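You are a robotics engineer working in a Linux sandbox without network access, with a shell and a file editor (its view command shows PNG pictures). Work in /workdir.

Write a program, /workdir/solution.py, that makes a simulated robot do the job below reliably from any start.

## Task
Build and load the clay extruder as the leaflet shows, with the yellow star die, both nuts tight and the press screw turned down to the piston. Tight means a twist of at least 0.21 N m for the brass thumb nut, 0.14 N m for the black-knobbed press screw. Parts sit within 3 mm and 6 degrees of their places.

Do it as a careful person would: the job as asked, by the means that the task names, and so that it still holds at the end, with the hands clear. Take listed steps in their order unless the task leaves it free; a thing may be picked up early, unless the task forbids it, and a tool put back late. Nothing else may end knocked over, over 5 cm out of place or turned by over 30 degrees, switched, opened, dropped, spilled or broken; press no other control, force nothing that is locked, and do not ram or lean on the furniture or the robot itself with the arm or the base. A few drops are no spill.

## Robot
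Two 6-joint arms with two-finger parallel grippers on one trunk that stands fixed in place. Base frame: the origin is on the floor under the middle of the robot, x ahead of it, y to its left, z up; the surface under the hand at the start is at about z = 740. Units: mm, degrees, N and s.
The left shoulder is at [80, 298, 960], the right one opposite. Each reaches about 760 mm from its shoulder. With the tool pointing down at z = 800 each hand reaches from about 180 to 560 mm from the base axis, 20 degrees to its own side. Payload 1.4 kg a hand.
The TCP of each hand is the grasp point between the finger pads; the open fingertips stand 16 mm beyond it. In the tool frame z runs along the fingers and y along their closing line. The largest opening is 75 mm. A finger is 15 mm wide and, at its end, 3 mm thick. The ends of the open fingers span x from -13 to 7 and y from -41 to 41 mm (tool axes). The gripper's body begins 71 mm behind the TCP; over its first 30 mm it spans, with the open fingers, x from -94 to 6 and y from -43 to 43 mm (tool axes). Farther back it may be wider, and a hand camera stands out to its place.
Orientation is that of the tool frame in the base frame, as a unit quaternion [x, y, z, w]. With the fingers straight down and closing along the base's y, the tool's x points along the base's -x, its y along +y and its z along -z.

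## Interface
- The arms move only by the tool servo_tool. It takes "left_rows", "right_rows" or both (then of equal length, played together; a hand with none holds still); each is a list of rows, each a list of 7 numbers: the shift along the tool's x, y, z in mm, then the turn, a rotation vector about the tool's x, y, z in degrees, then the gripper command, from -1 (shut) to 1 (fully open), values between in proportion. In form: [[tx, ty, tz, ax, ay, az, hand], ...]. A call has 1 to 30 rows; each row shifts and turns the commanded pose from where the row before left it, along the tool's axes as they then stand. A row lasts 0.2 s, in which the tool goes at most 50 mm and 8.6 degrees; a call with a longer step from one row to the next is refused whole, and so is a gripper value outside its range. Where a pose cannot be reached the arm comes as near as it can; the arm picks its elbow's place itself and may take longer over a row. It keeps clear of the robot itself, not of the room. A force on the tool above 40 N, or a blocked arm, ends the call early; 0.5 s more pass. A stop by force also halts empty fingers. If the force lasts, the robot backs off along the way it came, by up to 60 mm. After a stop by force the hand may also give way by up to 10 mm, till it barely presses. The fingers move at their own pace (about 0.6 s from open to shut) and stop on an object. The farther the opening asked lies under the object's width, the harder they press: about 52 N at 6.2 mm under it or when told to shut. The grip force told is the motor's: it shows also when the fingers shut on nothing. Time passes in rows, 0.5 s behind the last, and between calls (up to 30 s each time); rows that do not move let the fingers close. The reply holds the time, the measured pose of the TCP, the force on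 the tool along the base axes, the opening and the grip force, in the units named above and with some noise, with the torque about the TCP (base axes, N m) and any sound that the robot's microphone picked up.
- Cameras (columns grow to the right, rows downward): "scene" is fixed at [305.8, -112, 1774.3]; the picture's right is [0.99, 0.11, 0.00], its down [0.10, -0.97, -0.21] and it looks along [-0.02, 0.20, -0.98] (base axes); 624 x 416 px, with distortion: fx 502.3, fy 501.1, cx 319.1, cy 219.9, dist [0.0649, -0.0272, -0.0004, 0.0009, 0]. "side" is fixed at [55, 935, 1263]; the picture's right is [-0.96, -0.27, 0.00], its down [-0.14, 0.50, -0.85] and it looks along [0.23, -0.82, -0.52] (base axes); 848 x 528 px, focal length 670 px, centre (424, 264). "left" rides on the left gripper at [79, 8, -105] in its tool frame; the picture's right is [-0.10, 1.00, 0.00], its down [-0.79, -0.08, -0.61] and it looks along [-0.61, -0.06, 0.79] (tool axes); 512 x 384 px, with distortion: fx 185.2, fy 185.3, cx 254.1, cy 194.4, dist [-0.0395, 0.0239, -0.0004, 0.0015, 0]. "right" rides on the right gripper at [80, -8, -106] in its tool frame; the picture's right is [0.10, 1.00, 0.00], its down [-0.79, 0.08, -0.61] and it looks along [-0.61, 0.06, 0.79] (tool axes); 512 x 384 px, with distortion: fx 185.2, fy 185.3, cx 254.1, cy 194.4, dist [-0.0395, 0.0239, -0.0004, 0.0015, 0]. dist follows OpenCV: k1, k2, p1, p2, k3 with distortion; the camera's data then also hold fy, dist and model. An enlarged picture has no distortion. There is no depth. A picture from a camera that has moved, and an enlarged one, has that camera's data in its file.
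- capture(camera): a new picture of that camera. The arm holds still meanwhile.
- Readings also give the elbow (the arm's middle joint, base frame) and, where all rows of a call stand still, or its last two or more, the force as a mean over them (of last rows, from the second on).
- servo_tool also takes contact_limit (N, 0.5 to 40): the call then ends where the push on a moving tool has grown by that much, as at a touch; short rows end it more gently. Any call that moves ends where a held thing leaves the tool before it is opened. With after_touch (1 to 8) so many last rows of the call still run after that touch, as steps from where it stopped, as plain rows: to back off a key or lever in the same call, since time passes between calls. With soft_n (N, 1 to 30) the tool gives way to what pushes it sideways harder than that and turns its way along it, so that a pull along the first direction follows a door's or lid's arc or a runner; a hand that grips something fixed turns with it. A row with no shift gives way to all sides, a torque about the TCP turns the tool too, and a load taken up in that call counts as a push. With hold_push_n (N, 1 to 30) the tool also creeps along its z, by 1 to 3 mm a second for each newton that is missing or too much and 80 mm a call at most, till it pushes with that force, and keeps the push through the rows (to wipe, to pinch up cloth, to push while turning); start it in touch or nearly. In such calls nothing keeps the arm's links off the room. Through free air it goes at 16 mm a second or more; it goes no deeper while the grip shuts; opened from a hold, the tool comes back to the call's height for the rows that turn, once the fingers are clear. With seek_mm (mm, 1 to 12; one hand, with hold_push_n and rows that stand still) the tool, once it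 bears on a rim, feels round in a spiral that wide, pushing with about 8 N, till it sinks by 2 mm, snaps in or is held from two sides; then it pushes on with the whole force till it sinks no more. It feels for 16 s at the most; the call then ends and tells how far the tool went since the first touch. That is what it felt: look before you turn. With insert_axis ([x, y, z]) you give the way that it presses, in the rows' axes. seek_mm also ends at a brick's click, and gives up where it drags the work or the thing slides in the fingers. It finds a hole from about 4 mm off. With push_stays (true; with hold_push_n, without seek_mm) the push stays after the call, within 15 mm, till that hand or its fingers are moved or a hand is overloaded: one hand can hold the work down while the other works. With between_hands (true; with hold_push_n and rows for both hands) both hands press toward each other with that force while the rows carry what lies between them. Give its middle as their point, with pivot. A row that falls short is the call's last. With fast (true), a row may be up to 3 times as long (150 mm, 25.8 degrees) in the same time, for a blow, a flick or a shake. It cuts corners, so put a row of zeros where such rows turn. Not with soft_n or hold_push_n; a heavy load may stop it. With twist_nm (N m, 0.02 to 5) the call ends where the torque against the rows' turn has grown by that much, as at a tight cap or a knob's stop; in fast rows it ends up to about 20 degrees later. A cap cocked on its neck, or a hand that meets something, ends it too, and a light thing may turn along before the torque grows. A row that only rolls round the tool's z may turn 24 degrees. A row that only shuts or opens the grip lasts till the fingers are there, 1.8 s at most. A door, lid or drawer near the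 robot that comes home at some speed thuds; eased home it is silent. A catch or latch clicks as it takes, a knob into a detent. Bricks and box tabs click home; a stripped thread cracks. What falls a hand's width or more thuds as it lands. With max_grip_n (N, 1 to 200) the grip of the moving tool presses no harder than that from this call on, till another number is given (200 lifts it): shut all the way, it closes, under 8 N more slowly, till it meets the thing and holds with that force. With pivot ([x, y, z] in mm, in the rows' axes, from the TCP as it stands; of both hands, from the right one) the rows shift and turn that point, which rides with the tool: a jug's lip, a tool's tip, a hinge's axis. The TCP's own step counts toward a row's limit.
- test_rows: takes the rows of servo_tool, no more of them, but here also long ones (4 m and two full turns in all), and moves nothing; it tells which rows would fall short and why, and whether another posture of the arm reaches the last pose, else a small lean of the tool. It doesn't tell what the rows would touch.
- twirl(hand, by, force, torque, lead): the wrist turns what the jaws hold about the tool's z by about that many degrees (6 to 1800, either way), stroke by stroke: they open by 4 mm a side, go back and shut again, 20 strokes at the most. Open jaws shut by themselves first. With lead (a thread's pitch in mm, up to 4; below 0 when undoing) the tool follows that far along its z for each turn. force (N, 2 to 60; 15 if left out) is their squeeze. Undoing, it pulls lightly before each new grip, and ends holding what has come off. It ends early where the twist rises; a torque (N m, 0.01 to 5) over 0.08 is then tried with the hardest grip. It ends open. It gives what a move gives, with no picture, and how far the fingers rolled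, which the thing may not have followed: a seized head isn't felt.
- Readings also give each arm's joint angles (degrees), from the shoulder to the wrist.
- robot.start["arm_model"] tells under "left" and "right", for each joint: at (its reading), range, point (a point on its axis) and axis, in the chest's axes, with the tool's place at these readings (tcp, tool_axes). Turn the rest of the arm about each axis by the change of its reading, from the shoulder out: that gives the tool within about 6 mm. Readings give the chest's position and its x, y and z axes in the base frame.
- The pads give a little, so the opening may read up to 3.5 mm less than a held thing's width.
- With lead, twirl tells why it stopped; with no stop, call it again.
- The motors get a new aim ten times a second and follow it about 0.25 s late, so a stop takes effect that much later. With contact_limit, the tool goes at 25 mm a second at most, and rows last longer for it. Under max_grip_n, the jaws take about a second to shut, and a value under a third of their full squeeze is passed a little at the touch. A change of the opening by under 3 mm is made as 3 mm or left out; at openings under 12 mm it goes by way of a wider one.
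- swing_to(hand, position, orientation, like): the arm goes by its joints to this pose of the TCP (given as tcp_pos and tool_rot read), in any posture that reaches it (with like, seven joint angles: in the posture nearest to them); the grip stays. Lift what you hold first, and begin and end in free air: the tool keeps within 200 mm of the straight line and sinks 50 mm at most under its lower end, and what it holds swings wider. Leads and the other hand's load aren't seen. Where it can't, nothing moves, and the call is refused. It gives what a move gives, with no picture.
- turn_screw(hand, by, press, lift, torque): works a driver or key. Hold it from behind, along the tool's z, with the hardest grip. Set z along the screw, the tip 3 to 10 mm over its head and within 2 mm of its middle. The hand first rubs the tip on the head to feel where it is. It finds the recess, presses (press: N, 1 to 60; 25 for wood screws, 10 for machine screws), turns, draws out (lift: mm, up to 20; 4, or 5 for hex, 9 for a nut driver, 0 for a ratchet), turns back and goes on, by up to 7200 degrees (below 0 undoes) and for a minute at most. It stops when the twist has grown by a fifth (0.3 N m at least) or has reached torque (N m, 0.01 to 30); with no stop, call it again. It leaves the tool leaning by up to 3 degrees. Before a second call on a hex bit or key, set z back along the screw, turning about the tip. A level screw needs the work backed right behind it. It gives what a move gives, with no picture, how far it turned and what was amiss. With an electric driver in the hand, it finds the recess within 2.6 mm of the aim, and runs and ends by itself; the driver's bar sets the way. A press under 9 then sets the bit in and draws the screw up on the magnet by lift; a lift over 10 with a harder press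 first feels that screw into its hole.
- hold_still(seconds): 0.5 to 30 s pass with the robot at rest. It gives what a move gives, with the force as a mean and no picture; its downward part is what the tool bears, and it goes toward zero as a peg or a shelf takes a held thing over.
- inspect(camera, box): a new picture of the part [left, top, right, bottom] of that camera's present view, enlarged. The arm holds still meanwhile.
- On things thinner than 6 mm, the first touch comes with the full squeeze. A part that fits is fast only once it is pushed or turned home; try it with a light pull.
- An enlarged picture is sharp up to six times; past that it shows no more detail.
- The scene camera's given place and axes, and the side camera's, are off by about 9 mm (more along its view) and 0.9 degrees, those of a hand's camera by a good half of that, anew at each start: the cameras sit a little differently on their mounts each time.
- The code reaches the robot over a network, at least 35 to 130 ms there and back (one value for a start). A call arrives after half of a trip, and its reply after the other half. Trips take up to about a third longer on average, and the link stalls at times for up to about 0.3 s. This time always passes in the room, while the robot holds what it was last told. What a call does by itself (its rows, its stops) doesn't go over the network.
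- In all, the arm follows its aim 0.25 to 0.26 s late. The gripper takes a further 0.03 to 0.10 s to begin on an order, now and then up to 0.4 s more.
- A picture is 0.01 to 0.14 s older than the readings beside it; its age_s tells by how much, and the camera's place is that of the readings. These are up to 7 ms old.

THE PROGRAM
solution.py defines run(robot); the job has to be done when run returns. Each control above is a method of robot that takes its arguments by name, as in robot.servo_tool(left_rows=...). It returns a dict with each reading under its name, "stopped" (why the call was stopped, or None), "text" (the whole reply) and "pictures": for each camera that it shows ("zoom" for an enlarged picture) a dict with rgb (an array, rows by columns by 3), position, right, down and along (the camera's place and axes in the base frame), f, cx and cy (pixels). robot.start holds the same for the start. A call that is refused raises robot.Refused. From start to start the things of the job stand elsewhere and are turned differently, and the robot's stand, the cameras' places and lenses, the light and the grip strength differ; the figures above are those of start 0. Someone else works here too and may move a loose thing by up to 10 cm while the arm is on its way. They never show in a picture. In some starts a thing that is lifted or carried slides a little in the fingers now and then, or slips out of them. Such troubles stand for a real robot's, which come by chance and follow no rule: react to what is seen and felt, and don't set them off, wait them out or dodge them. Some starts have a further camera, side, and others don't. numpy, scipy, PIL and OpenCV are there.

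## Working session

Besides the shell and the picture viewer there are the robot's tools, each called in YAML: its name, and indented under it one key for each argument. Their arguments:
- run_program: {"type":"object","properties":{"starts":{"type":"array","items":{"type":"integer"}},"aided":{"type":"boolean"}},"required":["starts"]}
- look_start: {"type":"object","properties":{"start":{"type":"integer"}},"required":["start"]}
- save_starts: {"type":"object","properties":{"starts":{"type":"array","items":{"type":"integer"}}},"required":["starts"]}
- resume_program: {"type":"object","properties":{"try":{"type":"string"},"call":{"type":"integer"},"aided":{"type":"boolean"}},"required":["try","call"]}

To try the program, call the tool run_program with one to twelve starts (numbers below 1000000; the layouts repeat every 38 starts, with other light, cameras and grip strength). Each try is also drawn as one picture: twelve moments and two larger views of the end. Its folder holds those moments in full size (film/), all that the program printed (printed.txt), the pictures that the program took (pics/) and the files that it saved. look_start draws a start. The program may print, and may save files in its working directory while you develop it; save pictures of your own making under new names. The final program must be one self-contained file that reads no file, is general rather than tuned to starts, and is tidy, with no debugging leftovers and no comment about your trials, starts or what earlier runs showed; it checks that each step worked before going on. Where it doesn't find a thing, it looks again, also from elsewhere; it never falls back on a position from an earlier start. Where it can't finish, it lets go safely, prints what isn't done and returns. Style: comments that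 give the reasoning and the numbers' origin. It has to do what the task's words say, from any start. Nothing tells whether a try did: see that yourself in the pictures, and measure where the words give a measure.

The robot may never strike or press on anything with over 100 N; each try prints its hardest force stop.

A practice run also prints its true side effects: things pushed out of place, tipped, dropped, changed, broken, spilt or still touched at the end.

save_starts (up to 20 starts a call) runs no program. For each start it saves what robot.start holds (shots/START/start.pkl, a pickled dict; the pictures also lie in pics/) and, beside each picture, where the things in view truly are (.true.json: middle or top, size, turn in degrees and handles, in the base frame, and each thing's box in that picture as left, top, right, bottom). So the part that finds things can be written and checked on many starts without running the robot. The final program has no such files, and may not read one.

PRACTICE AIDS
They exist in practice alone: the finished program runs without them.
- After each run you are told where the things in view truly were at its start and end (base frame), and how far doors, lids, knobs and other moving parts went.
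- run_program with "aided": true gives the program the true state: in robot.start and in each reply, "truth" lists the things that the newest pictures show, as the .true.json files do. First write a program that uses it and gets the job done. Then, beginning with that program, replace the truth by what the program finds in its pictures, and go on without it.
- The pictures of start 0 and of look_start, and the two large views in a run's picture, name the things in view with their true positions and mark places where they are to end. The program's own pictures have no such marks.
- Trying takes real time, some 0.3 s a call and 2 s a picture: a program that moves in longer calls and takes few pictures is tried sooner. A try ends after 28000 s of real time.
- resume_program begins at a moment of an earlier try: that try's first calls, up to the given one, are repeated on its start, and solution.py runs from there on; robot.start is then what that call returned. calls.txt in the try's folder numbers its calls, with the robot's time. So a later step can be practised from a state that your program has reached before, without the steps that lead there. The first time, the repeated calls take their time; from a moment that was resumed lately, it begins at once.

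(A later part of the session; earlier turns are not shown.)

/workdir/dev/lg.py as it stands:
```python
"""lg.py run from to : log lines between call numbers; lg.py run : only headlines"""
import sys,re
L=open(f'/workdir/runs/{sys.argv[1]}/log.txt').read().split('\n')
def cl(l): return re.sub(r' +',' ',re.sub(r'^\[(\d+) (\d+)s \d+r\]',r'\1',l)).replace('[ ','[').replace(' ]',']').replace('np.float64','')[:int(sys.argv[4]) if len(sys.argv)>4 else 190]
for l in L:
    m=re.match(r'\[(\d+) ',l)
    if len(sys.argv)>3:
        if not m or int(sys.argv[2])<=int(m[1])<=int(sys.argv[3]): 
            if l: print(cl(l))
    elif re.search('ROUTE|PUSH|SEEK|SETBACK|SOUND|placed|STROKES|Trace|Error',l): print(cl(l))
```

run_program:
  starts: [260,258,249,250,235,242,234,253,231,239,244,232]

```text
start 260: the program ran to its end; ended at 1586 s after 919 calls; force stops 0; side effects: none; picture: runs/055_start260/film.png
truly, at the start (base frame, mm): white catch tile middle [343.0, 255.0, 758.0], turned -90.0 degrees; silver die holder middle [482.0, 543.0, 758.0], turned -102.0 degrees; yellow star die middle [379.0, 92.0, 758.0], turned -73.0 degrees; aluminium barrel middle [410.0, 341.0, 782.0], turned 165.0 degrees; terracotta clay slug middle [480.0, 415.0, 772.0], turned 141.0 degrees; black piston middle [395.0, 531.0, 764.0], turned 145.0 degrees; steel spacer tube middle [538.0, 330.0, 789.0], turned -90.0 degrees; steel spacer tube middle [538.0, 400.0, 789.0], turned -90.0 degrees; red yoke middle [423.0, -45.0, 759.0], turned -90.0 degrees; brass thumb nut middle [305.0, -91.0, 759.0], turned -29.0 degrees; brass thumb nut middle [367.0, -121.0, 759.0], turned 43.0 degrees; black-knobbed press screw middle [511.0, 11.0, 788.0], turned 43.0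 degrees; green strip die middle [338.0, 15.0, 758.0], turned -90.0 degrees; blue coil die middle [338.0, 175.0, 758.0], turned -90.0 degrees; extruder parts board middle [438.0, 170.0, 761.0], turned -90.0 degrees; red extruder stand middle [483.0, 170.0, 827.0], turned -90.0 degrees
truly, at the end (base frame, mm): white catch tile middle [482.0, 171.0, 767.0], turned -91.0 degrees; silver die holder middle [481.0, 171.0, 800.0], turned 90.0 degrees; yellow star die middle [482.0, 172.0, 808.0], turned -44.0 degrees; aluminium barrel middle [482.0, 173.0, 836.0], turned 92.0 degrees; terracotta clay slug middle [482.0, 172.0, 835.0], turned 112.0 degrees; black piston middle [482.0, 173.0, 867.0], turned 100.0 degrees; steel spacer tube middle [483.0, 229.0, 843.0], turned -106.0 degrees; steel spacer tube middle [482.0, 115.0, 843.0], turned -139.0 degrees; red yoke middle [481.0, 172.0, 888.0], turned -90.0 degrees; brass thumb nut middle [482.0, 228.0, 898.0], turned 3.0 degrees; brass thumb nut middle [482.0, 114.0, 898.0], turned 69.0 degrees; black-knobbed press screw middle [481.0, 172.0, 915.0], turned 76.0 degrees

start 258: the program ran to its end; ended at 1803 s after 1050 calls; force stops 0; side effects: none; picture: runs/055_start258/film.png
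truly, at the start (base frame, mm): white catch tile middle [407.0, 183.0, 758.0], turned -149.0 degrees; silver die holder middle [385.0, 369.0, 758.0], turned -11.0 degrees; yellow star die middle [438.0, -6.0, 758.0], turned -121.0 degrees; aluminium barrel middle [493.0, 235.0, 782.0], turned -90.0 degrees; terracotta clay slug middle [360.0, 286.0, 772.0], turned 106.0 degrees; black piston middle [456.0, 492.0, 752.0], turned 119.0 degrees; steel spacer tube middle [588.0, 230.0, 789.0], turned -90.0 degrees; steel spacer tube middle [588.0, 300.0, 789.0], turned -90.0 degrees; red yoke middle [473.0, -145.0, 759.0], turned -90.0 degrees; brass thumb nut middle [451.0, -247.0, 759.0], turned -178.0 degrees; brass thumb nut middle [349.0, -257.0, 759.0], turned 25.0 degrees; black-knobbed press screw middle [640.0, -56.0, 760.0], turned 54.0 degrees; green strip die middle [388.0, -85.0, 758.0], turned -90.0 degrees; blue coil die middle [388.0, 75.0, 758.0], turned -90.0 degrees; extruder parts board middle [488.0, 70.0, 761.0], turned -90.0 degrees; red extruder stand middle [533.0, 70.0, 827.0], turned -90.0 degrees
truly, at the end (base frame, mm): white catch tile middle [529.0, 69.0, 767.0], turned -90.0 degrees; silver die holder middle [529.0, 69.0, 800.0], turned -90.0 degrees; yellow star die middle [529.0, 69.0, 808.0], turned -74.0 degrees; aluminium barrel middle [529.0, 70.0, 836.0], turned -75.0 degrees; terracotta clay slug middle [529.0, 69.0, 835.0], turned 83.0 degrees; black piston middle [528.0, 71.0, 867.0], turned 59.0 degrees; steel spacer tube middle [529.0, 125.0, 843.0], turned -100.0 degrees; steel spacer tube middle [530.0, 11.0, 843.0], turned -120.0 degrees; red yoke middle [529.0, 68.0, 888.0], turned 90.0 degrees; brass thumb nut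 middle [529.0, 126.0, 898.0], turned -159.0 degrees; brass thumb nut middle [530.0, 12.0, 898.0], turned 33.0 degrees; black-knobbed press screw middle [529.0, 68.0, 915.0], turned 9.0 degrees

start 249: the program ran to its end; ended at 2016 s after 1159 calls; force stops 0; side effects: none; picture: runs/055_start249/film.png
truly, at the start (base frame, mm): white catch tile middle [363.0, 111.0, 758.0], turned 180.0 degrees; silver die holder middle [453.0, 269.0, 758.0], turned -170.0 degrees; yellow star die middle [388.0, -55.0, 758.0], turned -90.0 degrees; aluminium barrel middle [493.0, 185.0, 782.0], turned -90.0 degrees; terracotta clay slug middle [387.0, 353.0, 772.0], turned -104.0 degrees; black piston middle [498.0, 414.0, 758.0], turned 9.0 degrees; steel spacer tube middle [588.0, 180.0, 789.0], turned -90.0 degrees; steel spacer tube middle [588.0, 250.0, 789.0], turned -90.0 degrees; red yoke middle [480.0, -151.0, 759.0], turned -81.0 degrees; brass thumb nut middle [351.0, -243.0, 759.0], turned 126.0 degrees; brass thumb nut middle [385.0, -355.0, 759.0], turned 174.0 degrees; black-knobbed press screw middle [608.0, -141.0, 767.0], turned -36.0 degrees; green strip die middle [388.0, -135.0, 758.0], turned -90.0 degrees; blue coil die middle [388.0, 25.0, 758.0], turned -90.0 degrees; extruder parts board middle [488.0, 20.0, 761.0], turned -90.0 degrees; red extruder stand middle [533.0, 20.0, 827.0], turned -90.0 degrees
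truly, at the end (base frame, mm): white catch tile middle [529.0, 20.0, 767.0], turned 179.0 degrees; silver die holder middle [529.0, 20.0, 800.0], turned 89.0 degrees; yellow star die middle [529.0, 21.0, 808.0], turned -62.0 degrees; aluminium barrel middle [529.0, 20.0, 836.0], turned -92.0 degrees; terracotta clay slug middle [528.0, 21.0, 835.0], turned -149.0 degrees; black piston middle [529.0, 20.0, 867.0], turned -81.0 degrees; steel spacer tube middle [530.0, 77.0, 843.0], turned -108.0 degrees; steel spacer tube middle [529.0, -37.0, 843.0], turned -62.0 degrees; red yoke middle [530.0, 20.0, 888.0], turned -91.0 degrees; brass thumb nut middle [531.0, 77.0, 898.0], turned 150.0 degrees; brass thumb nut middle [529.0, -37.0, 898.0], turned -147.0 degrees; black-knobbed press screw middle [530.0, 20.0, 915.0], turned 19.0 degrees
Setback with the white tile: the white tile does not sit right.
Setback with the white tile: something is in the right hand's way.
Setback with the spacer: the spacer does not sit right.

start 250: the program ran to its end; ended at 1663 s after 980 calls; force stops 0; side effects: none; picture: runs/055_start250/film.png
truly, at the start (base frame, mm): white catch tile middle [300.0, 0.0, 758.0], turned 115.0 degrees; silver die holder middle [287.0, 278.0, 758.0], turned 56.0 degrees; yellow star die middle [528.0, 41.0, 758.0], turned 72.0 degrees; aluminium barrel middle [393.0, 235.0, 782.0], turned -90.0 degrees; terracotta clay slug middle [479.0, 384.0, 772.0], turned 24.0 degrees; black piston middle [318.0, 426.0, 764.0], turned 67.0 degrees; steel spacer tube middle [488.0, 230.0, 789.0], turned -90.0 degrees; steel spacer tube middle [488.0, 300.0, 789.0], turned -90.0 degrees; red yoke middle [373.0, -145.0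, 759.0], turned -90.0 degrees; brass thumb nut middle [281.0, -226.0, 759.0], turned -107.0 degrees; brass thumb nut middle [348.0, -257.0, 759.0], turned 135.0 degrees; black-knobbed press screw middle [551.0, -67.0, 761.0], turned -61.0 degrees; green strip die middle [288.0, -85.0, 758.0], turned -90.0 degrees; blue coil die middle [288.0, 75.0, 758.0], turned -90.0 degrees; extruder parts board middle [388.0, 70.0, 761.0], turned -90.0 degrees; red extruder stand middle [433.0, 70.0, 827.0], turned -90.0 degrees
truly, at the end (base frame, mm): white catch tile middle [432.0, 71.0, 767.0], turned 179.0 degrees; silver die holder middle [431.0, 70.0, 800.0], turned -91.0 degrees; yellow star die middle [432.0, 70.0, 808.0], turned 87.0 degrees; aluminium barrel middle [432.0, 70.0, 836.0], turned -152.0 degrees; terracotta clay slug middle [433.0, 69.0, 835.0], turned -11.0 degrees; black piston middle [432.0, 70.0, 867.0], turned 20.0 degrees; steel spacer tube middle [433.0, 127.0, 843.0], turned -98.0 degrees; steel spacer tube middle [431.0, 13.0, 843.0], turned -121.0 degrees; red yoke middle [432.0, 71.0, 888.0], turned -91.0 degrees; brass thumb nut middle [433.0, 127.0, 898.0], turned -54.0 degrees; brass thumb nut middle [431.0, 13.0, 898.0], turned 155.0 degrees; black-knobbed press screw middle [432.0, 71.0, 915.0], turned -175.0 degrees
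Setback with the piston: the piston is not where it was.

start 235: the program ran to its end; ended at 1848 s after 1099 calls; force stops 0; side effects: none; picture: runs/055_start235/film.png
truly, at the start (base frame, mm): white catch tile middle [393.0, 155.0, 758.0], turned -90.0 degrees; silver die holder middle [398.0, 327.0, 758.0], turned -111.0 degrees; yellow star die middle [388.0, -5.0, 758.0], turned -90.0 degrees; aluminium barrel middle [520.0, 246.0, 782.0], turned 107.0 degrees; terracotta clay slug middle [386.0, 492.0, 759.0], turned 4.0 degrees; black piston middle [615.0, 406.0, 764.0], turned -115.0 degrees; steel spacer tube middle [588.0, 230.0, 789.0], turned -90.0 degrees; steel spacer tube middle [588.0, 300.0, 789.0], turned -90.0 degrees; red yoke middle [453.0, -150.0, 759.0], turned 87.0 degrees; brass thumb nut middle [388.0, -170.0, 759.0], turned -90.0 degrees; brass thumb nut middle [545.0, -250.0, 759.0], turned -36.0 degrees; black-knobbed press screw middle [631.0, -140.0, 767.0], turned 92.0 degrees; green strip die middle [388.0, -85.0, 758.0], turned -90.0 degrees
truly, at the end (base frame, mm): white catch tile middle [531.0, 70.0, 767.0], turned -92.0 degrees; silver die holder middle [530.0, 71.0, 800.0], turned 88.0 degrees; yellow star die middle [530.0, 71.0, 808.0], turned -48.0 degrees; aluminium barrel middle [530.0, 70.0, 836.0], turned 106.0 degrees; terracotta clay slug middle [529.0, 70.0, 835.0], turned -71.0 degrees; black piston middle [530.0, 70.0, 867.0], turned -162.0 degrees; steel spacer tube middle [532.0, 127.0, 843.0], turned -87.0 degrees; steel spacer tube middle [529.0, 13.0, 843.0], turned -126.0 degrees; red yoke middle [530.0, 70.0, 888.0], turned 88.0 degrees; brass thumb nut middle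 [532.0, 127.0, 898.0], turned -43.0 degrees; brass thumb nut middle [529.0, 13.0, 898.0], turned -35.0 degrees; black-knobbed press screw middle [530.0, 70.0, 915.0], turned -158.0 degrees
Setback with the thumb nut: the fingers missed the thumb nut.

start 242: the program ran to its end; ended at 1770 s after 1007 calls; force stops 0; side effects: none; picture: runs/055_start242/film.png
truly, at the start (base frame, mm): white catch tile middle [407.0, 223.0, 758.0], turned -37.0 degrees; silver die holder middle [396.0, 386.0, 758.0], turned 105.0 degrees; yellow star die middle [424.0, 34.0, 758.0], turned -144.0 degrees; aluminium barrel middle [493.0, 285.0, 782.0], turned -90.0 degrees; terracotta clay slug middle [486.0, 546.0, 759.0], turned -175.0 degrees; black piston middle [664.0, 388.0, 752.0], turned -65.0 degrees; steel spacer tube middle [588.0, 280.0, 789.0], turned -90.0 degrees; steel spacer tube middle [588.0, 350.0, 789.0], turned -90.0 degrees; red yoke middle [473.0, -95.0, 759.0], turned -90.0 degrees; brass thumb nut middle [556.0, -156.0, 759.0], turned 55.0 degrees; brass thumb nut middle [421.0, -175.0, 759.0], turned 5.0 degrees; black-knobbed press screw middle [689.0, -95.0, 755.0], turned -100.0 degrees; blue coil die middle [388.0, 125.0, 758.0], turned -90.0 degrees; extruder parts board middle [488.0, 120.0, 761.0], turned -90.0 degrees; red extruder stand middle [533.0, 120.0, 827.0], turned -90.0 degrees; green strip die middle [388.0, -35.0, 758.0], turned -90.0 degrees
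truly, at the end (base frame, mm): white catch tile middle [532.0, 120.0, 767.0], turned -1.0 degrees; silver die holder middle [532.0, 120.0, 800.0], turned 90.0 degrees; yellow star die middle [531.0, 120.0, 808.0], turned -113.0 degrees; aluminium barrel middle [531.0, 120.0, 836.0], turned -91.0 degrees; terracotta clay slug middle [530.0, 120.0, 835.0], turned -133.0 degrees; black piston middle [531.0, 121.0, 867.0], turned -94.0 degrees; steel spacer tube middle [533.0, 177.0, 843.0], turned -104.0 degrees; steel spacer tube middle [532.0, 62.0, 843.0], turned -121.0 degrees; red yoke middle [532.0, 120.0, 888.0], turned -91.0 degrees; brass thumb nut middle [533.0, 177.0, 898.0], turned 35.0 degrees; brass thumb nut middle [532.0, 63.0, 898.0], turned 31.0 degrees; black-knobbed press screw middle [532.0, 120.0, 915.0], turned -14.0 degrees
Setback with the die holder: a pose is out of reach.
Setback with the die holder: a pose is out of reach.
Setback with the die holder: the left arm was stopped: stopped in row 4 (left hand): the held thing left the tool; the commanded pose is now the measured one.

start 234: the program ran to its end; ended at 1788 s after 1101 calls; force stops 0; side effects: none; picture: runs/055_start234/film.png
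truly, at the start (base frame, mm): white catch tile middle [393.0, 155.0, 758.0], turned -90.0 degrees; silver die holder middle [398.0, 290.0, 758.0], turned -90.0 degrees; yellow star die middle [364.0, -161.0, 758.0], turned 172.0 degrees; aluminium barrel middle [509.0, 237.0, 782.0], turned 134.0 degrees; terracotta clay slug middle [470.0, 486.0, 760.0], turned -173.0 degrees; black piston middle [418.0, 407.0, 764.0], turned -117.0 degrees; steel spacer tube middle [588.0, 230.0, 789.0], turned -90.0 degrees; steel spacer tube middle [588.0, 300.0, 789.0], turned -90.0 degrees; red yoke middle [493.0, -121.0, 759.0], turned -89.0 degrees; brass thumb nut middle [397.0, -255.0, 759.0], turned -17.0 degrees; brass thumb nut middle [551.0, -189.0, 759.0], turned 10.0 degrees; black-knobbed press screw middle [570.0, -80.0, 767.0], turned -25.0 degrees; green strip die middle [388.0, -85.0, 758.0], turned -90.0 degrees
truly, at the end (base frame, mm): white catch tile middle [533.0, 70.0, 767.0], turned -90.0 degrees; silver die holder middle [533.0, 71.0, 800.0], turned -90.0 degrees; yellow star die middle [532.0, 71.0, 808.0], turned -134.0 degrees; aluminium barrel middle [531.0, 71.0, 836.0], turned 149.0 degrees; terracotta clay slug middle [713.0, 617.0, 759.0], turned 34.0 degrees; black piston middle [418.0, 407.0, 764.0], turned -117.0 degrees; steel spacer tube middle [588.0, 230.0, 789.0], turned -90.0 degrees; steel spacer tube middle [588.0, 300.0, 789.0], turned -90.0 degrees; red yoke middle [493.0, -121.0, 759.0], turned -89.0 degrees; brass thumb nut middle [397.0, -255.0, 759.0], turned -17.0 degrees; brass thumb nut middle [551.0, -189.0, 759.0], turned 10.0 degrees; black-knobbed press screw middle [573.0, -75.0, 767.0], turned 21.0 degrees
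Setback with the clay slug: the left arm was stopped: stopped in row 3 (left hand): the held thing left the tool; the commanded pose is now the measured one.
Setback with the clay slug: the clay slug is not to be seen.
Setback with the clay slug: the clay slug is not to be seen.
Setback with the clay slug: the clay slug is not to be seen.
Setback with the clay slug: the clay slug is not to be seen.
Setback with the clay slug: the clay slug is not to be seen.
Setback with the clay slug: the clay slug is not to be seen.
Setback with the clay slug: the clay slug is not to be seen.
Setback with the clay slug: the clay slug is not to be seen.
Setback with the clay slug: the fingers missed the clay slug.
Not done: clay slug, piston, spacer, spacer, yoke, thumb nut, thumb nut, press screw

start 253: the program ran to its end; ended at 1740 s after 985 calls; force stops 0; side effects: none; picture: runs/055_start253/film.png
truly, at the start (base frame, mm): white catch tile middle [374.0, 157.0, 758.0], turned -3.0 degrees; silver die holder middle [348.0, 290.0, 758.0], turned -90.0 degrees; yellow star die middle [309.0, -20.0, 758.0], turned -92.0 degrees; aluminium barrel middle [481.0, 244.0, 782.0], turned -163.0 degrees; terracotta clay slug middle [351.0, 399.0, 772.0], turned -10.0 degrees; black piston middle [482.0, 355.0, 764.0], turned 17.0 degrees; steel spacer tube middle [538.0, 230.0, 789.0], turned -90.0 degrees; steel spacer tube middle [538.0, 300.0, 789.0], turned -90.0 degrees; red yoke middle [423.0, -145.0, 759.0], turned -90.0 degrees; brass thumb nut middle [307.0, -186.0, 759.0], turned 156.0 degrees; brass thumb nut middle [486.0, -217.0, 759.0], turned 148.0 degrees; black-knobbed press screw middle [585.0, 21.0, 760.0], turned 176.0 degrees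; green strip die middle [338.0, -85.0, 758.0], turned -90.0 degrees; blue coil die middle [338.0, 75.0, 758.0], turned -90.0 degrees; extruder parts board middle [438.0, 70.0, 761.0], turned -90.0 degrees; red extruder stand middle [483.0, 70.0, 827.0], turned -90.0 degrees
truly, at the end (base frame, mm): white catch tile middle [482.0, 69.0, 767.0], turned 0.0 degrees; silver die holder middle [481.0, 70.0, 800.0], turned -90.0 degrees; yellow star die middle [482.0, 69.0, 808.0], turned -37.0 degrees; aluminium barrel middle [482.0, 69.0, 836.0], turned 151.0 degrees; terracotta clay slug middle [482.0, 70.0, 835.0], turned -53.0 degrees; black piston middle [482.0, 69.0, 867.0], turned -14.0 degrees; steel spacer tube middle [483.0, 126.0, 843.0], turned -99.0 degrees; steel spacer tube middle [481.0, 12.0, 843.0], turned -121.0 degrees; red yoke middle [482.0, 70.0, 888.0], turned -90.0 degrees; brass thumb nut middle [482.0, 12.0, 898.0], turned -179.0 degrees; brass thumb nut middle [482.0, 126.0, 898.0], turned 177.0 degrees; black-knobbed press screw middle [482.0, 70.0, 915.0], turned -91.0 degrees
Setback with the white tile: the left hand is caught.

start 231: the program ran to its end; ended at 1639 s after 958 calls; force stops 0; side effects: none; picture: runs/055_start231/film.png
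truly, at the start (base frame, mm): white catch tile middle [299.0, -2.0, 758.0], turned -83.0 degrees; silver die holder middle [315.0, 461.0, 757.0], turned -107.0 degrees; yellow star die middle [536.0, 51.0, 758.0], turned -40.0 degrees; aluminium barrel middle [291.0, 218.0, 782.0], turned 130.0 degrees; terracotta clay slug middle [441.0, 339.0, 772.0], turned -52.0 degrees; black piston middle [564.0, 324.0, 752.0], turned 10.0 degrees; steel spacer tube middle [488.0, 230.0, 789.0], turned -90.0 degrees; steel spacer tube middle [488.0, 300.0, 789.0], turned -90.0 degrees; red yoke middle [348.0, -128.0, 759.0], turned -89.0 degrees; brass thumb nut middle [473.0, -239.0, 759.0], turned 45.0 degrees; brass thumb nut middle [319.0, -295.0, 759.0], turned -9.0 degrees; black-knobbed press screw middle [471.0, -68.0, 767.0], turned 165.0 degrees; green strip die middle [288.0, -85.0, 758.0], turned -90.0 degrees; blue coil die middle [288.0, 75.0, 758.0], turned -90.0 degrees; red extruder stand middle [433.0, 70.0, 827.0], turned -90.0 degrees; extruder parts board middle [388.0, 70.0, 761.0], turned -90.0 degrees
truly, at the end (base frame, mm): white catch tile middle [433.0, 70.0, 767.0], turned -1.0 degrees; silver die holder middle [433.0, 71.0, 800.0], turned 90.0 degrees; yellow star die middle [432.0, 71.0, 808.0], turned -37.0 degrees; aluminium barrel middle [432.0, 71.0, 836.0], turned 84.0 degrees; terracotta clay slug middle [433.0, 71.0, 835.0], turned -69.0 degrees; black piston middle [432.0, 71.0, 867.0], turned -20.0 degrees; steel spacer tube middle [433.0, 127.0, 843.0], turned -103.0 degrees; steel spacer tube middle [432.0, 13.0, 843.0], turned -121.0 degrees; red yoke middle [433.0, 71.0, 888.0], turned -91.0 degrees; brass thumb nut middle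 [433.0, 127.0, 898.0], turned 89.0 degrees; brass thumb nut middle [432.0, 13.0, 898.0], turned 47.0 degrees; black-knobbed press screw middle [433.0, 71.0, 915.0], turned 168.0 degrees

start 239: the program ran to its end; ended at 1684 s after 1005 calls; force stops 0; side effects: none; picture: runs/055_start239/film.png
truly, at the start (base frame, mm): white catch tile middle [376.0, 158.0, 758.0], turned 167.0 degrees; silver die holder middle [417.0, 456.0, 757.0], turned 9.0 degrees; yellow star die middle [531.0, -73.0, 758.0], turned 25.0 degrees; aluminium barrel middle [443.0, 235.0, 782.0], turned -90.0 degrees; terracotta clay slug middle [400.0, 323.0, 772.0], turned -169.0 degrees; black piston middle [555.0, 373.0, 764.0], turned 84.0 degrees; steel spacer tube middle [538.0, 230.0, 789.0], turned -90.0 degrees; steel spacer tube middle [538.0, 300.0, 789.0], turned -90.0 degrees; red yoke middle [423.0, -145.0, 759.0], turned -90.0 degrees; brass thumb nut middle [345.0, -289.0, 759.0], turned -121.0 degrees; brass thumb nut middle [516.0, -207.0, 759.0], turned 144.0 degrees; black-knobbed press screw middle [572.0, 129.0, 767.0], turned -122.0 degrees; green strip die middle [338.0, -85.0, 758.0], turned -90.0 degrees; blue coil die middle [338.0, 75.0, 758.0], turned -90.0 degrees; extruder parts board middle [438.0, 70.0, 761.0], turned -90.0 degrees; red extruder stand middle [483.0, 70.0, 827.0], turned -90.0 degrees
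truly, at the end (base frame, mm): white catch tile middle [482.0, 69.0, 767.0], turned 179.0 degrees; silver die holder middle [481.0, 69.0, 800.0], turned -90.0 degrees; yellow star die middle [482.0, 70.0, 808.0], turned -49.0 degrees; aluminium barrel middle [482.0, 70.0, 836.0], turned -134.0 degrees; terracotta clay slug middle [480.0, 70.0, 835.0], turned 160.0 degrees; black piston middle [482.0, 70.0, 867.0], turned 53.0 degrees; steel spacer tube middle [482.0, 126.0, 843.0], turned -102.0 degrees; steel spacer tube middle [481.0, 12.0, 843.0], turned -136.0 degrees; red yoke middle [482.0, 69.0, 888.0], turned -91.0 degrees; brass thumb nut middle [482.0, 12.0, 898.0], turned -137.0 degrees; brass thumb nut middle [482.0, 126.0, 898.0], turned 168.0 degrees; black-knobbed press screw middle [482.0, 69.0, 915.0], turned -174.0 degrees

start 244: the program ran to its end; ended at 1713 s after 1035 calls; force stops 0; side effects: none; picture: runs/055_start244/film.png
truly, at the start (base frame, mm): white catch tile middle [393.0, 255.0, 758.0], turned -90.0 degrees; silver die holder middle [367.0, 379.0, 758.0], turned 64.0 degrees; yellow star die middle [359.0, 90.0, 758.0], turned 10.0 degrees; aluminium barrel middle [493.0, 335.0, 782.0], turned -90.0 degrees; terracotta clay slug middle [515.0, 480.0, 772.0], turned -160.0 degrees; black piston middle [459.0, 561.0, 759.0], turned 30.0 degrees; steel spacer tube middle [588.0, 330.0, 789.0], turned -90.0 degrees; steel spacer tube middle [588.0, 400.0, 789.0], turned -90.0 degrees; red yoke middle [454.0, -46.0, 759.0], turned -180.0 degrees; brass thumb nut middle [384.0, -224.0, 754.0], turned 3.0 degrees; brass thumb nut middle [491.0, -144.0, 759.0], turned -81.0 degrees; black-knobbed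 press screw middle [458.0, 37.0, 767.0], turned -107.0 degrees; green strip die middle [388.0, 15.0, 758.0], turned -90.0 degrees; blue coil die middle [388.0, 175.0, 758.0], turned -90.0 degrees; extruder parts board middle [488.0, 170.0, 761.0], turned -90.0 degrees; red extruder stand middle [533.0, 170.0, 827.0], turned -90.0 degrees
truly, at the end (base frame, mm): white catch tile middle [529.0, 170.0, 767.0], turned -89.0 degrees; silver die holder middle [529.0, 170.0, 800.0], turned -89.0 degrees; yellow star die middle [528.0, 171.0, 808.0], turned 42.0 degrees; aluminium barrel middle [528.0, 172.0, 836.0], turned -149.0 degrees; terracotta clay slug middle [528.0, 171.0, 835.0], turned -171.0 degrees; black piston middle [527.0, 172.0, 867.0], turned -54.0 degrees; steel spacer tube middle [528.0, 227.0, 843.0], turned -89.0 degrees; steel spacer tube middle [530.0, 113.0, 843.0], turned -121.0 degrees; red yoke middle [529.0, 171.0, 888.0], turned 91.0 degrees; brass thumb nut middle [529.0, 113.0, 898.0], turned -164.0 degrees; brass thumb nut middle [528.0, 227.0, 898.0], turned -55.0 degrees; black-knobbed press screw middle [529.0, 171.0, 915.0], turned -152.0 degrees
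Setback with the white tile: the white tile is not where it was.
Setback with the clay slug: the left arm was stopped: stopped in row 4 (left hand): the held thing left the tool; the commanded pose is now the measured one.

start 232: the program ran to its end; ended at 1625 s after 976 calls; force stops 0; side effects: none; picture: runs/055_start232/film.png
truly, at the start (base frame, mm): white catch tile middle [293.0, 155.0, 758.0], turned -90.0 degrees; silver die holder middle [288.0, 316.0, 758.0], turned 83.0 degrees; yellow star die middle [530.0, 160.0, 758.0], turned 162.0 degrees; aluminium barrel middle [393.0, 235.0, 782.0], turned -90.0 degrees; terracotta clay slug middle [560.0, 361.0, 760.0], turned -7.0 degrees; black piston middle [367.0, 417.0, 764.0], turned -70.0 degrees; steel spacer tube middle [488.0, 230.0, 789.0], turned -90.0 degrees; steel spacer tube middle [488.0, 300.0, 789.0], turned -90.0 degrees; red yoke middle [422.0, -90.0, 759.0], turned -158.0 degrees; brass thumb nut middle [436.0, -200.0, 759.0], turned 79.0 degrees; brass thumb nut middle [273.0, -224.0, 759.0], turned 31.0 degrees; black-knobbed press screw middle [537.0, -5.0, 761.0], turned -16.0 degrees; green strip die middle [288.0, -85.0, 758.0], turned -90.0 degrees; blue coil die middle [288.0, 75.0, 758.0], turned -90.0 degrees; extruder parts board middle [388.0, 70.0, 761.0], turned -90.0 degrees; red extruder stand middle [433.0, 70.0, 827.0], turned -90.0 degrees
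truly, at the end (base frame, mm): white catch tile middle [433.0, 71.0, 767.0], turned -1.0 degrees; silver die holder middle [433.0, 70.0, 800.0], turned -91.0 degrees; yellow star die middle [433.0, 71.0, 808.0], turned 177.0 degrees; aluminium barrel middle [433.0, 71.0, 836.0], turned -150.0 degrees; terracotta clay slug middle [433.0, 72.0, 835.0], turned -39.0 degrees; black piston middle [433.0, 71.0, 867.0], turned -116.0 degrees; steel spacer tube middle [434.0, 127.0, 843.0], turned -105.0 degrees; steel spacer tube middle [433.0, 13.0, 843.0], turned -135.0 degrees; red yoke middle [434.0, 70.0, 888.0], turned -91.0 degrees; brass thumb nut middle [434.0, 127.0, 898.0], turned 106.0 degrees; brass thumb nut middle [433.0, 13.0, 898.0], turned 11.0 degrees; black-knobbed press screw middle [434.0, 70.0, 915.0], turned -127.0 degrees
```

```bash
cd /workdir; python3 dev/lg.py 055_start234 | cut -c1-170 | head -40; python3 dev/lg.py 055_start244 | cut -c1-170 | sed -n 1,24p
```

```text
66 ROUTE white tile left 5.49 50 [-3.83 0. 21.42 0. -22.5 0.] [-3.83 0. 31.42] True
103 placed white tile 53.0 0.7 151.2 [0.05 -0.07 -0. 0.03 -0.53 -0.09]
120 ROUTE die holder left 6.26 58 [-1. 0. 18.95 0. -30. 0.] [0.45 -0.13 61.05] True
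158 placed die holder 70.7 0.77 386.8 [0.37 -0.68 -0.16 -0.32 0.25 -179.97]
163 ROUTE yellow star die left 5.21 46 [-5. 0. 22.95 0. -30. 0.] [-1.9 -1.4 72.91] True
199 placed yellow star die 48.6 0.66 198.2 [1.67 0.18 0.22 0. -0.64 -0.09]
204 ROUTE barrel left 2.18 55 [-5. 0. 51.75 0. -30. 0.] [-4.43 0.52 105.81] True
237 placed barrel 68.0 0.79 364.0 [-0.69 0.85 -0.48 -0.02 0.12 0.13]
242 ROUTE clay slug left 4.78 38 [-5. 0. 40.75 0. -30. 0.] [-4.56 1.72 133.37] True
257 SETBACK the left arm was stopped: stopped in row 3 (left hand): the held thing left the tool; the commanded pose is now the measured one
279 SEEK clay slug 1 3 [(0.27, 93, array([-12., 2., 135.]), 3), (0.26, 89, array([-11., 2., 132.]), 6), (0.26, 93, array([-12., 1., 135.]), 4), (0.22, 92, array([-12., 2.
348 SETBACK the clay slug is not to be seen
366 SEEK clay slug 1 3 [(0.26, 90, array([-12., 1., 135.]), 4), (0.22, 92, array([-12., 1., 136.]), 2), (0.21, 93, array([-12., 2., 134.]), 4), (0.21, 97, array([-13., 2.
447 SETBACK the clay slug is not to be seen
465 SEEK clay slug 1 3 [(0.27, 91, array([-12., 1., 134.]), 3), (0.26, 91, array([-12., 0., 135.]), 4), (0.21, 94, array([-12., 1., 135.]), 1), (0.21, 96, array([-13., 1.
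552 SETBACK the clay slug is not to be seen
570 SEEK clay slug 1 3 [(0.22, 90, array([-12., 1., 134.]), 2), (0.22, 95, array([-13., 1., 135.]), 2), (0.21, 90, array([-12., 1., 134.]), 4), (0.21, 92, array([-12., 1.
645 SETBACK the clay slug is not to be seen
743 SETBACK the clay slug is not to be seen
763 SEEK clay slug 1 3 [(0.27, 91, array([-12., 1., 134.]), 3), (0.27, 94, array([-13., 2., 135.]), 1), (0.26, 96, array([-14., 1., 136.]), 3), (0.22, 90, array([-13., 1.
838 SETBACK the clay slug is not to be seen
856 SEEK clay slug 1 3 [(0.27, 93, array([-13., 2., 135.]), 1), (0.26, 90, array([-13., 1., 137.]), 3), (0.26, 90, array([-12., 2., 134.]), 6), (0.21, 98, array([-13., 2.
943 SETBACK the clay slug is not to be seen
961 SEEK clay slug 1 3 [(0.27, 89, array([-12., 0., 135.]), 4), (0.25, 93, array([-12., 3., 132.]), 6), (0.22, 91, array([-12., 1., 135.]), 1), (0.21, 99, array([-12., 2.
1036 SETBACK the clay slug is not to be seen
1054 SEEK clay slug 1 3 [(0.27, 97, array([-13., 2., 136.]), 2), (0.26, 91, array([-13., 1., 137.]), 3), (0.21, 98, array([-13., 2., 135.]), 3), (0.21, 98, array([-13., 2
1074 ROUTE clay slug left 2.67 38 [-9.91 0. 33.79 0. -82.5 0.] [-76.21 225. 28.75] False
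1083 ROUTE clay slug left 8.41 38 [-7.07 0. 39.56 0. -45. 0.] [-6.35 2.76 132.17] True
1095 SETBACK the fingers missed the clay slug
69 ROUTE white tile left 4.73 50 [-3.83 0. 21.42 0. -22.5 0.] [-3.83 0. 31.42] True
71 SETBACK the white tile is not where it was
88 ROUTE white tile left 4.74 50 [-3.83 0. 21.42 0. -22.5 0.] [-3.83 0. 31.42] True
131 placed white tile 54.0 0.65 168.0 [-0.86 -0.18 0.74 -0.35 0.46 -0.42]
137 ROUTE die holder left 5.91 58 [-1. 0. 18.95 0. -30. 0.] [0.53 2.04 61.12] True
167 placed die holder 70.6 0.7 384.8 [-0.4 0.26 0.03 0.64 -0.49 179.91]
172 ROUTE yellow star die left 4.52 46 [-3.83 0. 23.12 0. -22.5 0.] [-4.04 -0.1 72.86] True
206 placed yellow star die 50.0 0.62 181.4 [0.79 0.35 0.13 -0.03 -0.37 0.12]
211 ROUTE barrel left 1.51 55 [-3.83 0. 51.92 0. -22.5 0.] [-1.87 3.82 105.88] True
250 placed barrel 67.4 0.69 368.8 [-0.92 0.43 -0.59 0.1 -0.01 -60.03]
255 ROUTE clay slug left 4.23 38 [-3.83 0. 40.92 0. -22.5 0.] [-3.1 1.58 133.31] True
264 SETBACK the left arm was stopped: stopped in row 4 (left hand): the held thing left the tool; the commanded pose is now the measured one
278 ROUTE clay slug left 4.3 38 [-3.83 0. 40.92 0. -22.5 0.] [-3.1 1.58 133.31] True
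309 placed clay slug 50.0 0.54 65.8 [-0.83 0.79 -0.08 0.12 -0.51 -14.96]
313 ROUTE piston left 4.68 38.6 [-5. 0. 30.25 0. -30. 0.] [-4.36 0.77 133.35] True
346 placed piston 52.1 0.6 154.4 [-0.44 1.18 -0. -0.11 -0.44 -14.69]
349 ROUTE spacer left 1.89 15.6 [-3.83 0. 64.92 0. -22.5 0.] [-3.13 56.59 119.04] True
383 placed spacer 28.1 0.74 174.0 [0.51 -0.51 0.13 -0.06 0.23 0.04]
388 ROUTE spacer left 2.42 15.6 [-5. 0. 64.75 0. -30. 0.] [-4.59 -56.07 118.71] True
423 placed spacer 28.3 0.67 176.0 [0.96 -0.58 -0.01 -0.06 0.42 -14.89]
428 ROUTE yoke left 6.64 36 [13.91 0. 18.29 0. -37.5 0.] [0.16 -14.06 146.45] True
470 placed yoke 49.4 0.71 384.2 [0.48 -0.57 0.69 -0.61 -1.79 -179.6]
473 ROUTE thumb nut left 2.22 29 [-6.09 0. 21.29 0. -37.5 0.] [-5.84 56.25 166.97] True
516 placed thumb nut 41.4 0.73 195.6 [0.02 -0.29 0.24 0.15 0.41 -26.56]
```

View /workdir/runs/055_start234/film.png

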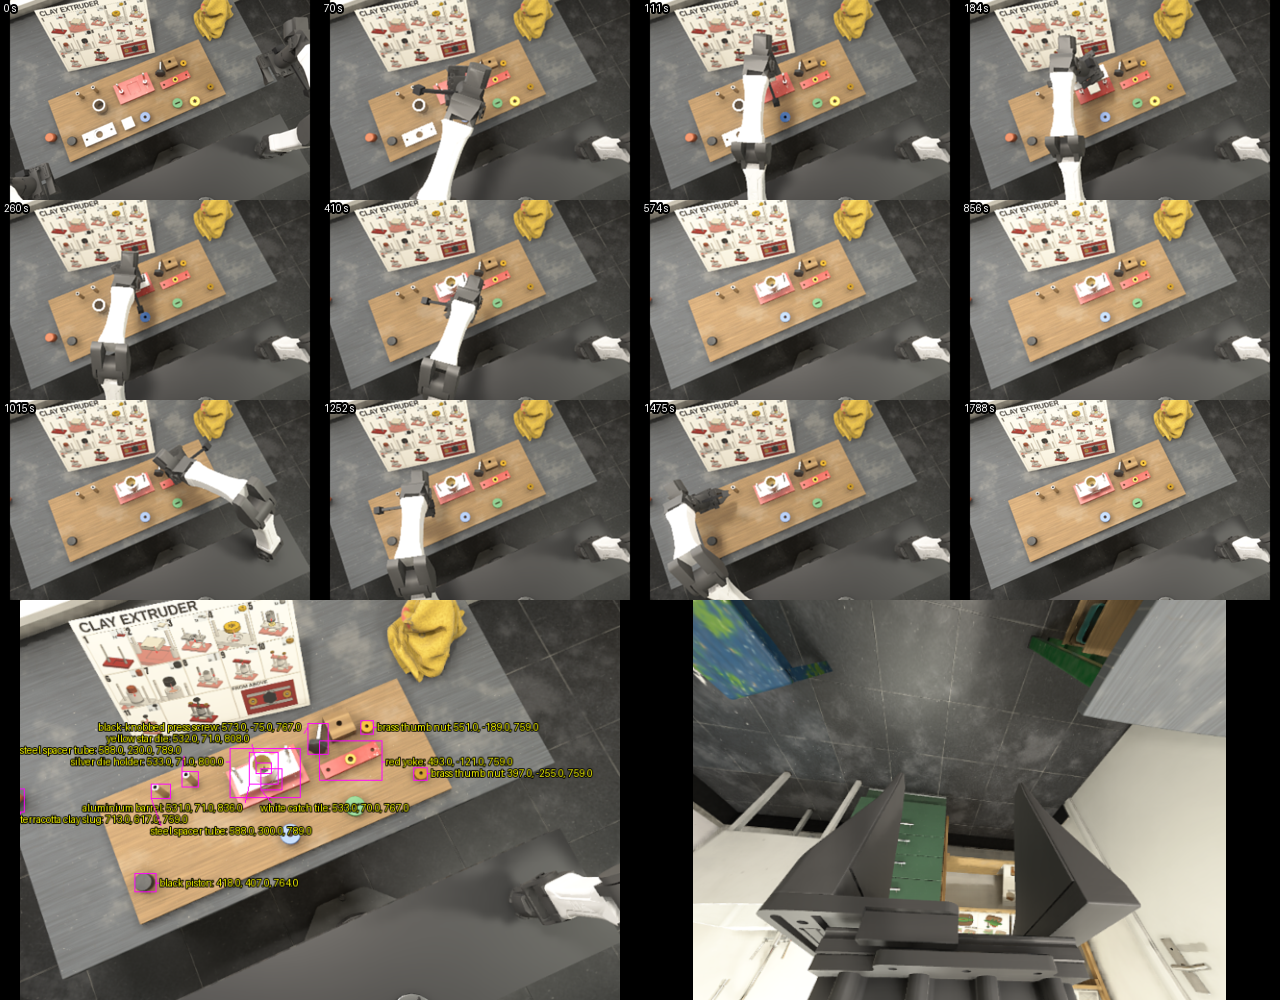

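```bash
cd /workdir; python3 dev/lg.py 055_start234 242 258 200 | grep -v "change\|drift"; sed -n 250,258p runs/055_start234/calls.txt; python3 dev/lg.py 055_start244 255 265 200 | grep -v "change\|drift";  sed -n 259,265p runs/055_start244/calls.txt; python3 dev/lg.py 055_start242 | cut -c1-150 | head -24
```

```text
242 ROUTE clay slug left 4.78 38 [-5. 0. 40.75 0. -30. 0.] [-4.56 1.72 133.37] True
244 measure clay slug 0.64 107.4 [-0.13 -1.01 -0.02] 0.02
245 settled 0 [0.03 -1.07 0.17 0.06 -0.08 -0.38]
253 settled 6 [0.9 -0.34 -1.09 0. -0.23 0.01]
254 gripped 38 37.1 [-0.21 -0.4 1.38 0.01 -0.23 -0.02]
257 TEXT stopped in row 3 (left hand): the held thing left the tool; the commanded pose is now the measured one
257 SETBACK the left arm was stopped: stopped in row 3 (left hand): the held thing left the tool; the commanded pose is now the measured one
250 352.6 s servo_tool
251 353.4 s servo_tool
252 354.3 s servo_tool
253 355.2 s servo_tool
254 356.9 s servo_tool
255 358.5 s servo_tool
256 359.9 s servo_tool
257 361.0 s servo_tool
258 362.0 s servo_tool
255 ROUTE clay slug left 4.23 38 [-3.83 0. 40.92 0. -22.5 0.] [-3.1 1.58 133.31] True
257 measure clay slug 0.51 108.8 [-0.42 -0.22 0.15] 0.07
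258 settled 0 [-0.66 -0.24 -1.53 -0.31 0.64 0.08]
261 settled 0 [0.38 0.45 -0.99 -0.05 -0.07 0.19]
262 gripped 38 36.8 [-0.03 0.38 1.09 -0.02 -0.06 -0.2]
264 TEXT stopped in row 4 (left hand): the held thing left the tool; the commanded pose is now the measured one
264 SETBACK the left arm was stopped: stopped in row 4 (left hand): the held thing left the tool; the commanded pose is now the measured one
259 347.9 s servo_tool
260 349.3 s servo_tool
261 350.4 s servo_tool
262 352.0 s servo_tool
263 353.5 s servo_tool
264 355.9 s servo_tool
265 356.9 s servo_tool
69 ROUTE press screw right 6.88 19 [0. 23.1 62.5 -90. -0. 0.] [-131.14 -231.15 43.73] False
89 ROUTE white tile left 4.94 50 [-3.83 0. 21.42 0. -22.5 0.] [-3.83 0. 31.42] True
131 placed white tile 52.8 0.68 151.2 [-0.22 0.2 0.15 -0.05 0.09 -0.21]
148 ROUTE die holder left 7.56 58 [-1. 0. 18.95 0. -30. 0.] [0.7 1.71 61.21] True
159 SETBACK a pose is out of reach
159 SETBACK a pose is out of reach
180 ROUTE die holder left 10.48 58 [-1. 0. 18.95 0. -30. 0.] [0.7 1.71 61.21] True
188 SETBACK the left arm was stopped: stopped in row 4 (left hand): the held thing left the tool; the commanded pose is now the measured one
202 ROUTE die holder left 14.49 58 [-1. 0. 18.95 0. -30. 0.] [0.7 1.71 61.21] True
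233 placed die holder 71.4 0.61 400.4 [1.54 -0.05 0.32 -0.6 0.51 -179.98]
238 ROUTE yellow star die left 4.66 46 [-3.83 0. 23.12 0. -22.5 0.] [-3.46 0.53 72.57] True
274 placed yellow star die 52.2 0.67 160.4 [0.25 0.27 0.17 0.01 -0.5 0.26]
279 ROUTE barrel left 1.97 55 [-5. 0. 51.75 0. -30. 0.] [-4.67 0.17 105.93] True
315 placed barrel 67.3 0.69 368.8 [-0.65 -0.28 -0.39 -0.23 0.42 -0.17]
320 ROUTE clay slug left 8.79 38 [-8.66 0. 37.49 0. -60. 0.] [-7.98 2.62 129.97] True
358 placed clay slug 50.5 0 0 [-0.46 -0.19 -0.18 -0.1 0.01 -15.09]
362 ROUTE piston left 5.49 38.6 [-6.09 0. 29.79 0. -37.5 0.] [-5.8 2.85 132.61] True
395 placed piston 50.0 0.6 134.8 [-1.11 0.6 0.47 0.03 -0.01 -14.51]
398 ROUTE spacer left 2.0 15.6 [-3.83 0. 64.92 0. -22.5 0.] [-3.43 58.36 118.29] True
428 placed spacer 27.9 0.59 162.0 [1.15 -0.22 -1.14 -0.11 0.73 -15.29]
433 ROUTE spacer left 2.59 15.6 [-5. 0. 64.75 0. -30. 0.] [-5.11 -55.17 118.8] True
462 placed spacer 28.1 0.57 174.0 [1.47 -0.91 -0.17 -0.2 -0.43 -29.39]
467 ROUTE yoke left 13.44 36 [-25. 0. 18.75 0. -30. 0.] [-0.36 24.16 147.15] True
502 placed yoke 48.5 0.66 393.2 [-0.76 0.05 -0.09 -0.38 -1.36 -179.8]
```

```bash
cd /workdir; python3 dev/lg.py 055_start242 148 182 200 | grep -v "change\|drift\|SURVEY"; echo; python3 dev/lg.py 055_start253 | head -8 | cut -c1-170;  python3 dev/lg.py 055_start249 | cut -c1-170 | head -24
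```

```text
148 scene stand 0.72 1320.7 [0.03 0.3 -0.03 -0.08 0.14 -0.07]
148 ROUTE die holder left 7.56 58 [-1. 0. 18.95 0. -30. 0.] [0.7 1.71 61.21] True
150 measure die holder 0.61 256.8 [0.86 0.41 0.39] 0.22
150 askew 0.61 256.8 [0.81 0.59 0.56] 0.27
151 settled 0 [1.99 0.42 0.85 0.43 -0.43 -0.04]
155 settled 2 [-0.78 -0.05 -0.91 -0.69 -0.15 -0.02]
156 gripped 58 57.6 [0.41 -0.78 0.82 -0.11 -0.69 0.09]
159 SETBACK a pose is out of reach
159 SETBACK a pose is out of reach
159 PUT AWAY die holder -0.28 [-50. 275. 0. 0. 0. 0.]
161 hand 57.6 0.74 0.74 [-0.63 -0.06 0.03 -0.21 -0.12 -0.1] choice 0 [0.74, 0.74] foot [-0.67 -0.01 0.05]
180 scene stand 0.72 1320.7 [0.03 0.31 -0.03 -0.08 0.14 -0.06]
180 ROUTE die holder left 10.48 58 [-1. 0. 18.95 0. -30. 0.] [0.7 1.71 61.21] True
182 measure die holder 0.76 256.8 [1.06 1.14 0.07] 0.07

72 ROUTE press screw left 7.84 44 [-9.24 0. 58.66 -0. -112.5 -0.] [-124.99 -266.47 29.37] False
78 ROUTE press screw left 1.81 11 [-8.66 0. 35.49 -0. -120. -0.] [-122.72 -244.47 22.05] False
97 SETBACK the left hand is caught
133 ROUTE white tile left 4.76 50 [-2.59 0. 21.3 0. -15. 0.] [-2.59 0. 31.3] True
172 placed white tile 53.2 0.67 168.0 [-0.61 0.08 0.29 -0.11 0.12 0.02]
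178 ROUTE die holder left 4.58 58 [-1. 0. 18.95 0. -30. 0.] [0.36 1.42 61.16] True
210 placed die holder 71.8 0.68 395.2 [0.9 -0.11 -0.32 -0.33 0.06 -179.83]
215 ROUTE yellow star die left 4.49 46 [-2.59 0. 23. 0. -15. 0.] [-2.96 -0.73 73.18] True
69 PUSH press screw [75.96 -160.97 14.73] [29.51 -174.18 56.58 -130.11] 47.57 -1.67
94 ROUTE press screw right 1.4 44 [-10. 0. 65.49 -0. -90. -0.] [-128.3 -274.64 31.65] False
118 ROUTE white tile left 6.63 50 [-5. 0. 21.25 0. -30. 0.] [-5. 0. 31.25] True
187 placed white tile 54.0 0.71 165.2 [-0.03 1.53 1.64 3.31 -0.59 -0.02]
187 SETBACK the white tile does not sit right
205 PUSH white tile [0.37 1.69 17.86] [39.36 1.69 -59.64 1.69] 31.96 -2.96
217 SETBACK something is in the right hand's way
241 placed white tile 54.0 0.76 168.0 [-0.16 -0.3 -0.42 -0.25 0.01 89.98]
243 ROUTE die holder left 16.94 58 [12.93 0. 17.76 0. -45. 0.] [-0.87 -13.2 73.47] True
280 placed die holder 71.8 0.77 376.8 [0.54 0.63 0.42 0.25 -0.09 180.]
285 ROUTE yellow star die left 5.85 46 [-5. 0. 22.95 0. -30. 0.] [-3.72 1.26 71.76] True
320 placed yellow star die 47.3 0.73 156.2 [0.07 0.44 0.59 0.02 -0.32 -14.92]
336 ROUTE barrel left 2.5 55 [-6.09 0. 51.29 0. -37.5 0.] [-5.59 0.86 104.87] True
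380 placed barrel 67.2 0.76 368.8 [-0.22 0.92 -0.13 -0.05 0.35 -0.13]
385 ROUTE clay slug left 5.27 38 [-5. 0. 40.75 0. -30. 0.] [-4.68 1.94 133.19] True
423 placed clay slug 50.9 0.73 58.8 [-0.69 0.18 -0.47 -0.35 -1.28 -30.05]
426 ROUTE piston left 5.04 38.6 [-5. 0. 30.25 0. -30. 0.] [-4.72 1.64 133.53] True
464 placed piston 51.6 0.59 156.4 [0.06 -0.61 0.13 -0.06 -0.51 -30.08]
467 ROUTE spacer left 2.59 15.6 [-5. 0. 64.75 0. -30. 0.] [-3.85 59.61 118.45] True
506 placed spacer 28.3 0.64 174.0 [-0.09 -0.35 0.01 0.06 0.78 -30.19]
511 ROUTE spacer left 4.01 15.6 [-7.07 0. 63.56 0. -45. 0.] [-6.35 -53.34 117.77] True
568 placed spacer 28.1 0.59 176.0 [3.57 -2.66 0.23 -1.24 -2.58 -29.76]
568 SETBACK the spacer does not sit right
581 ROUTE spacer right 4.93 15.6 [-6.09 0. 64.29 0. -37.5 0.] [-7.62 -60.76 117.79] True
```

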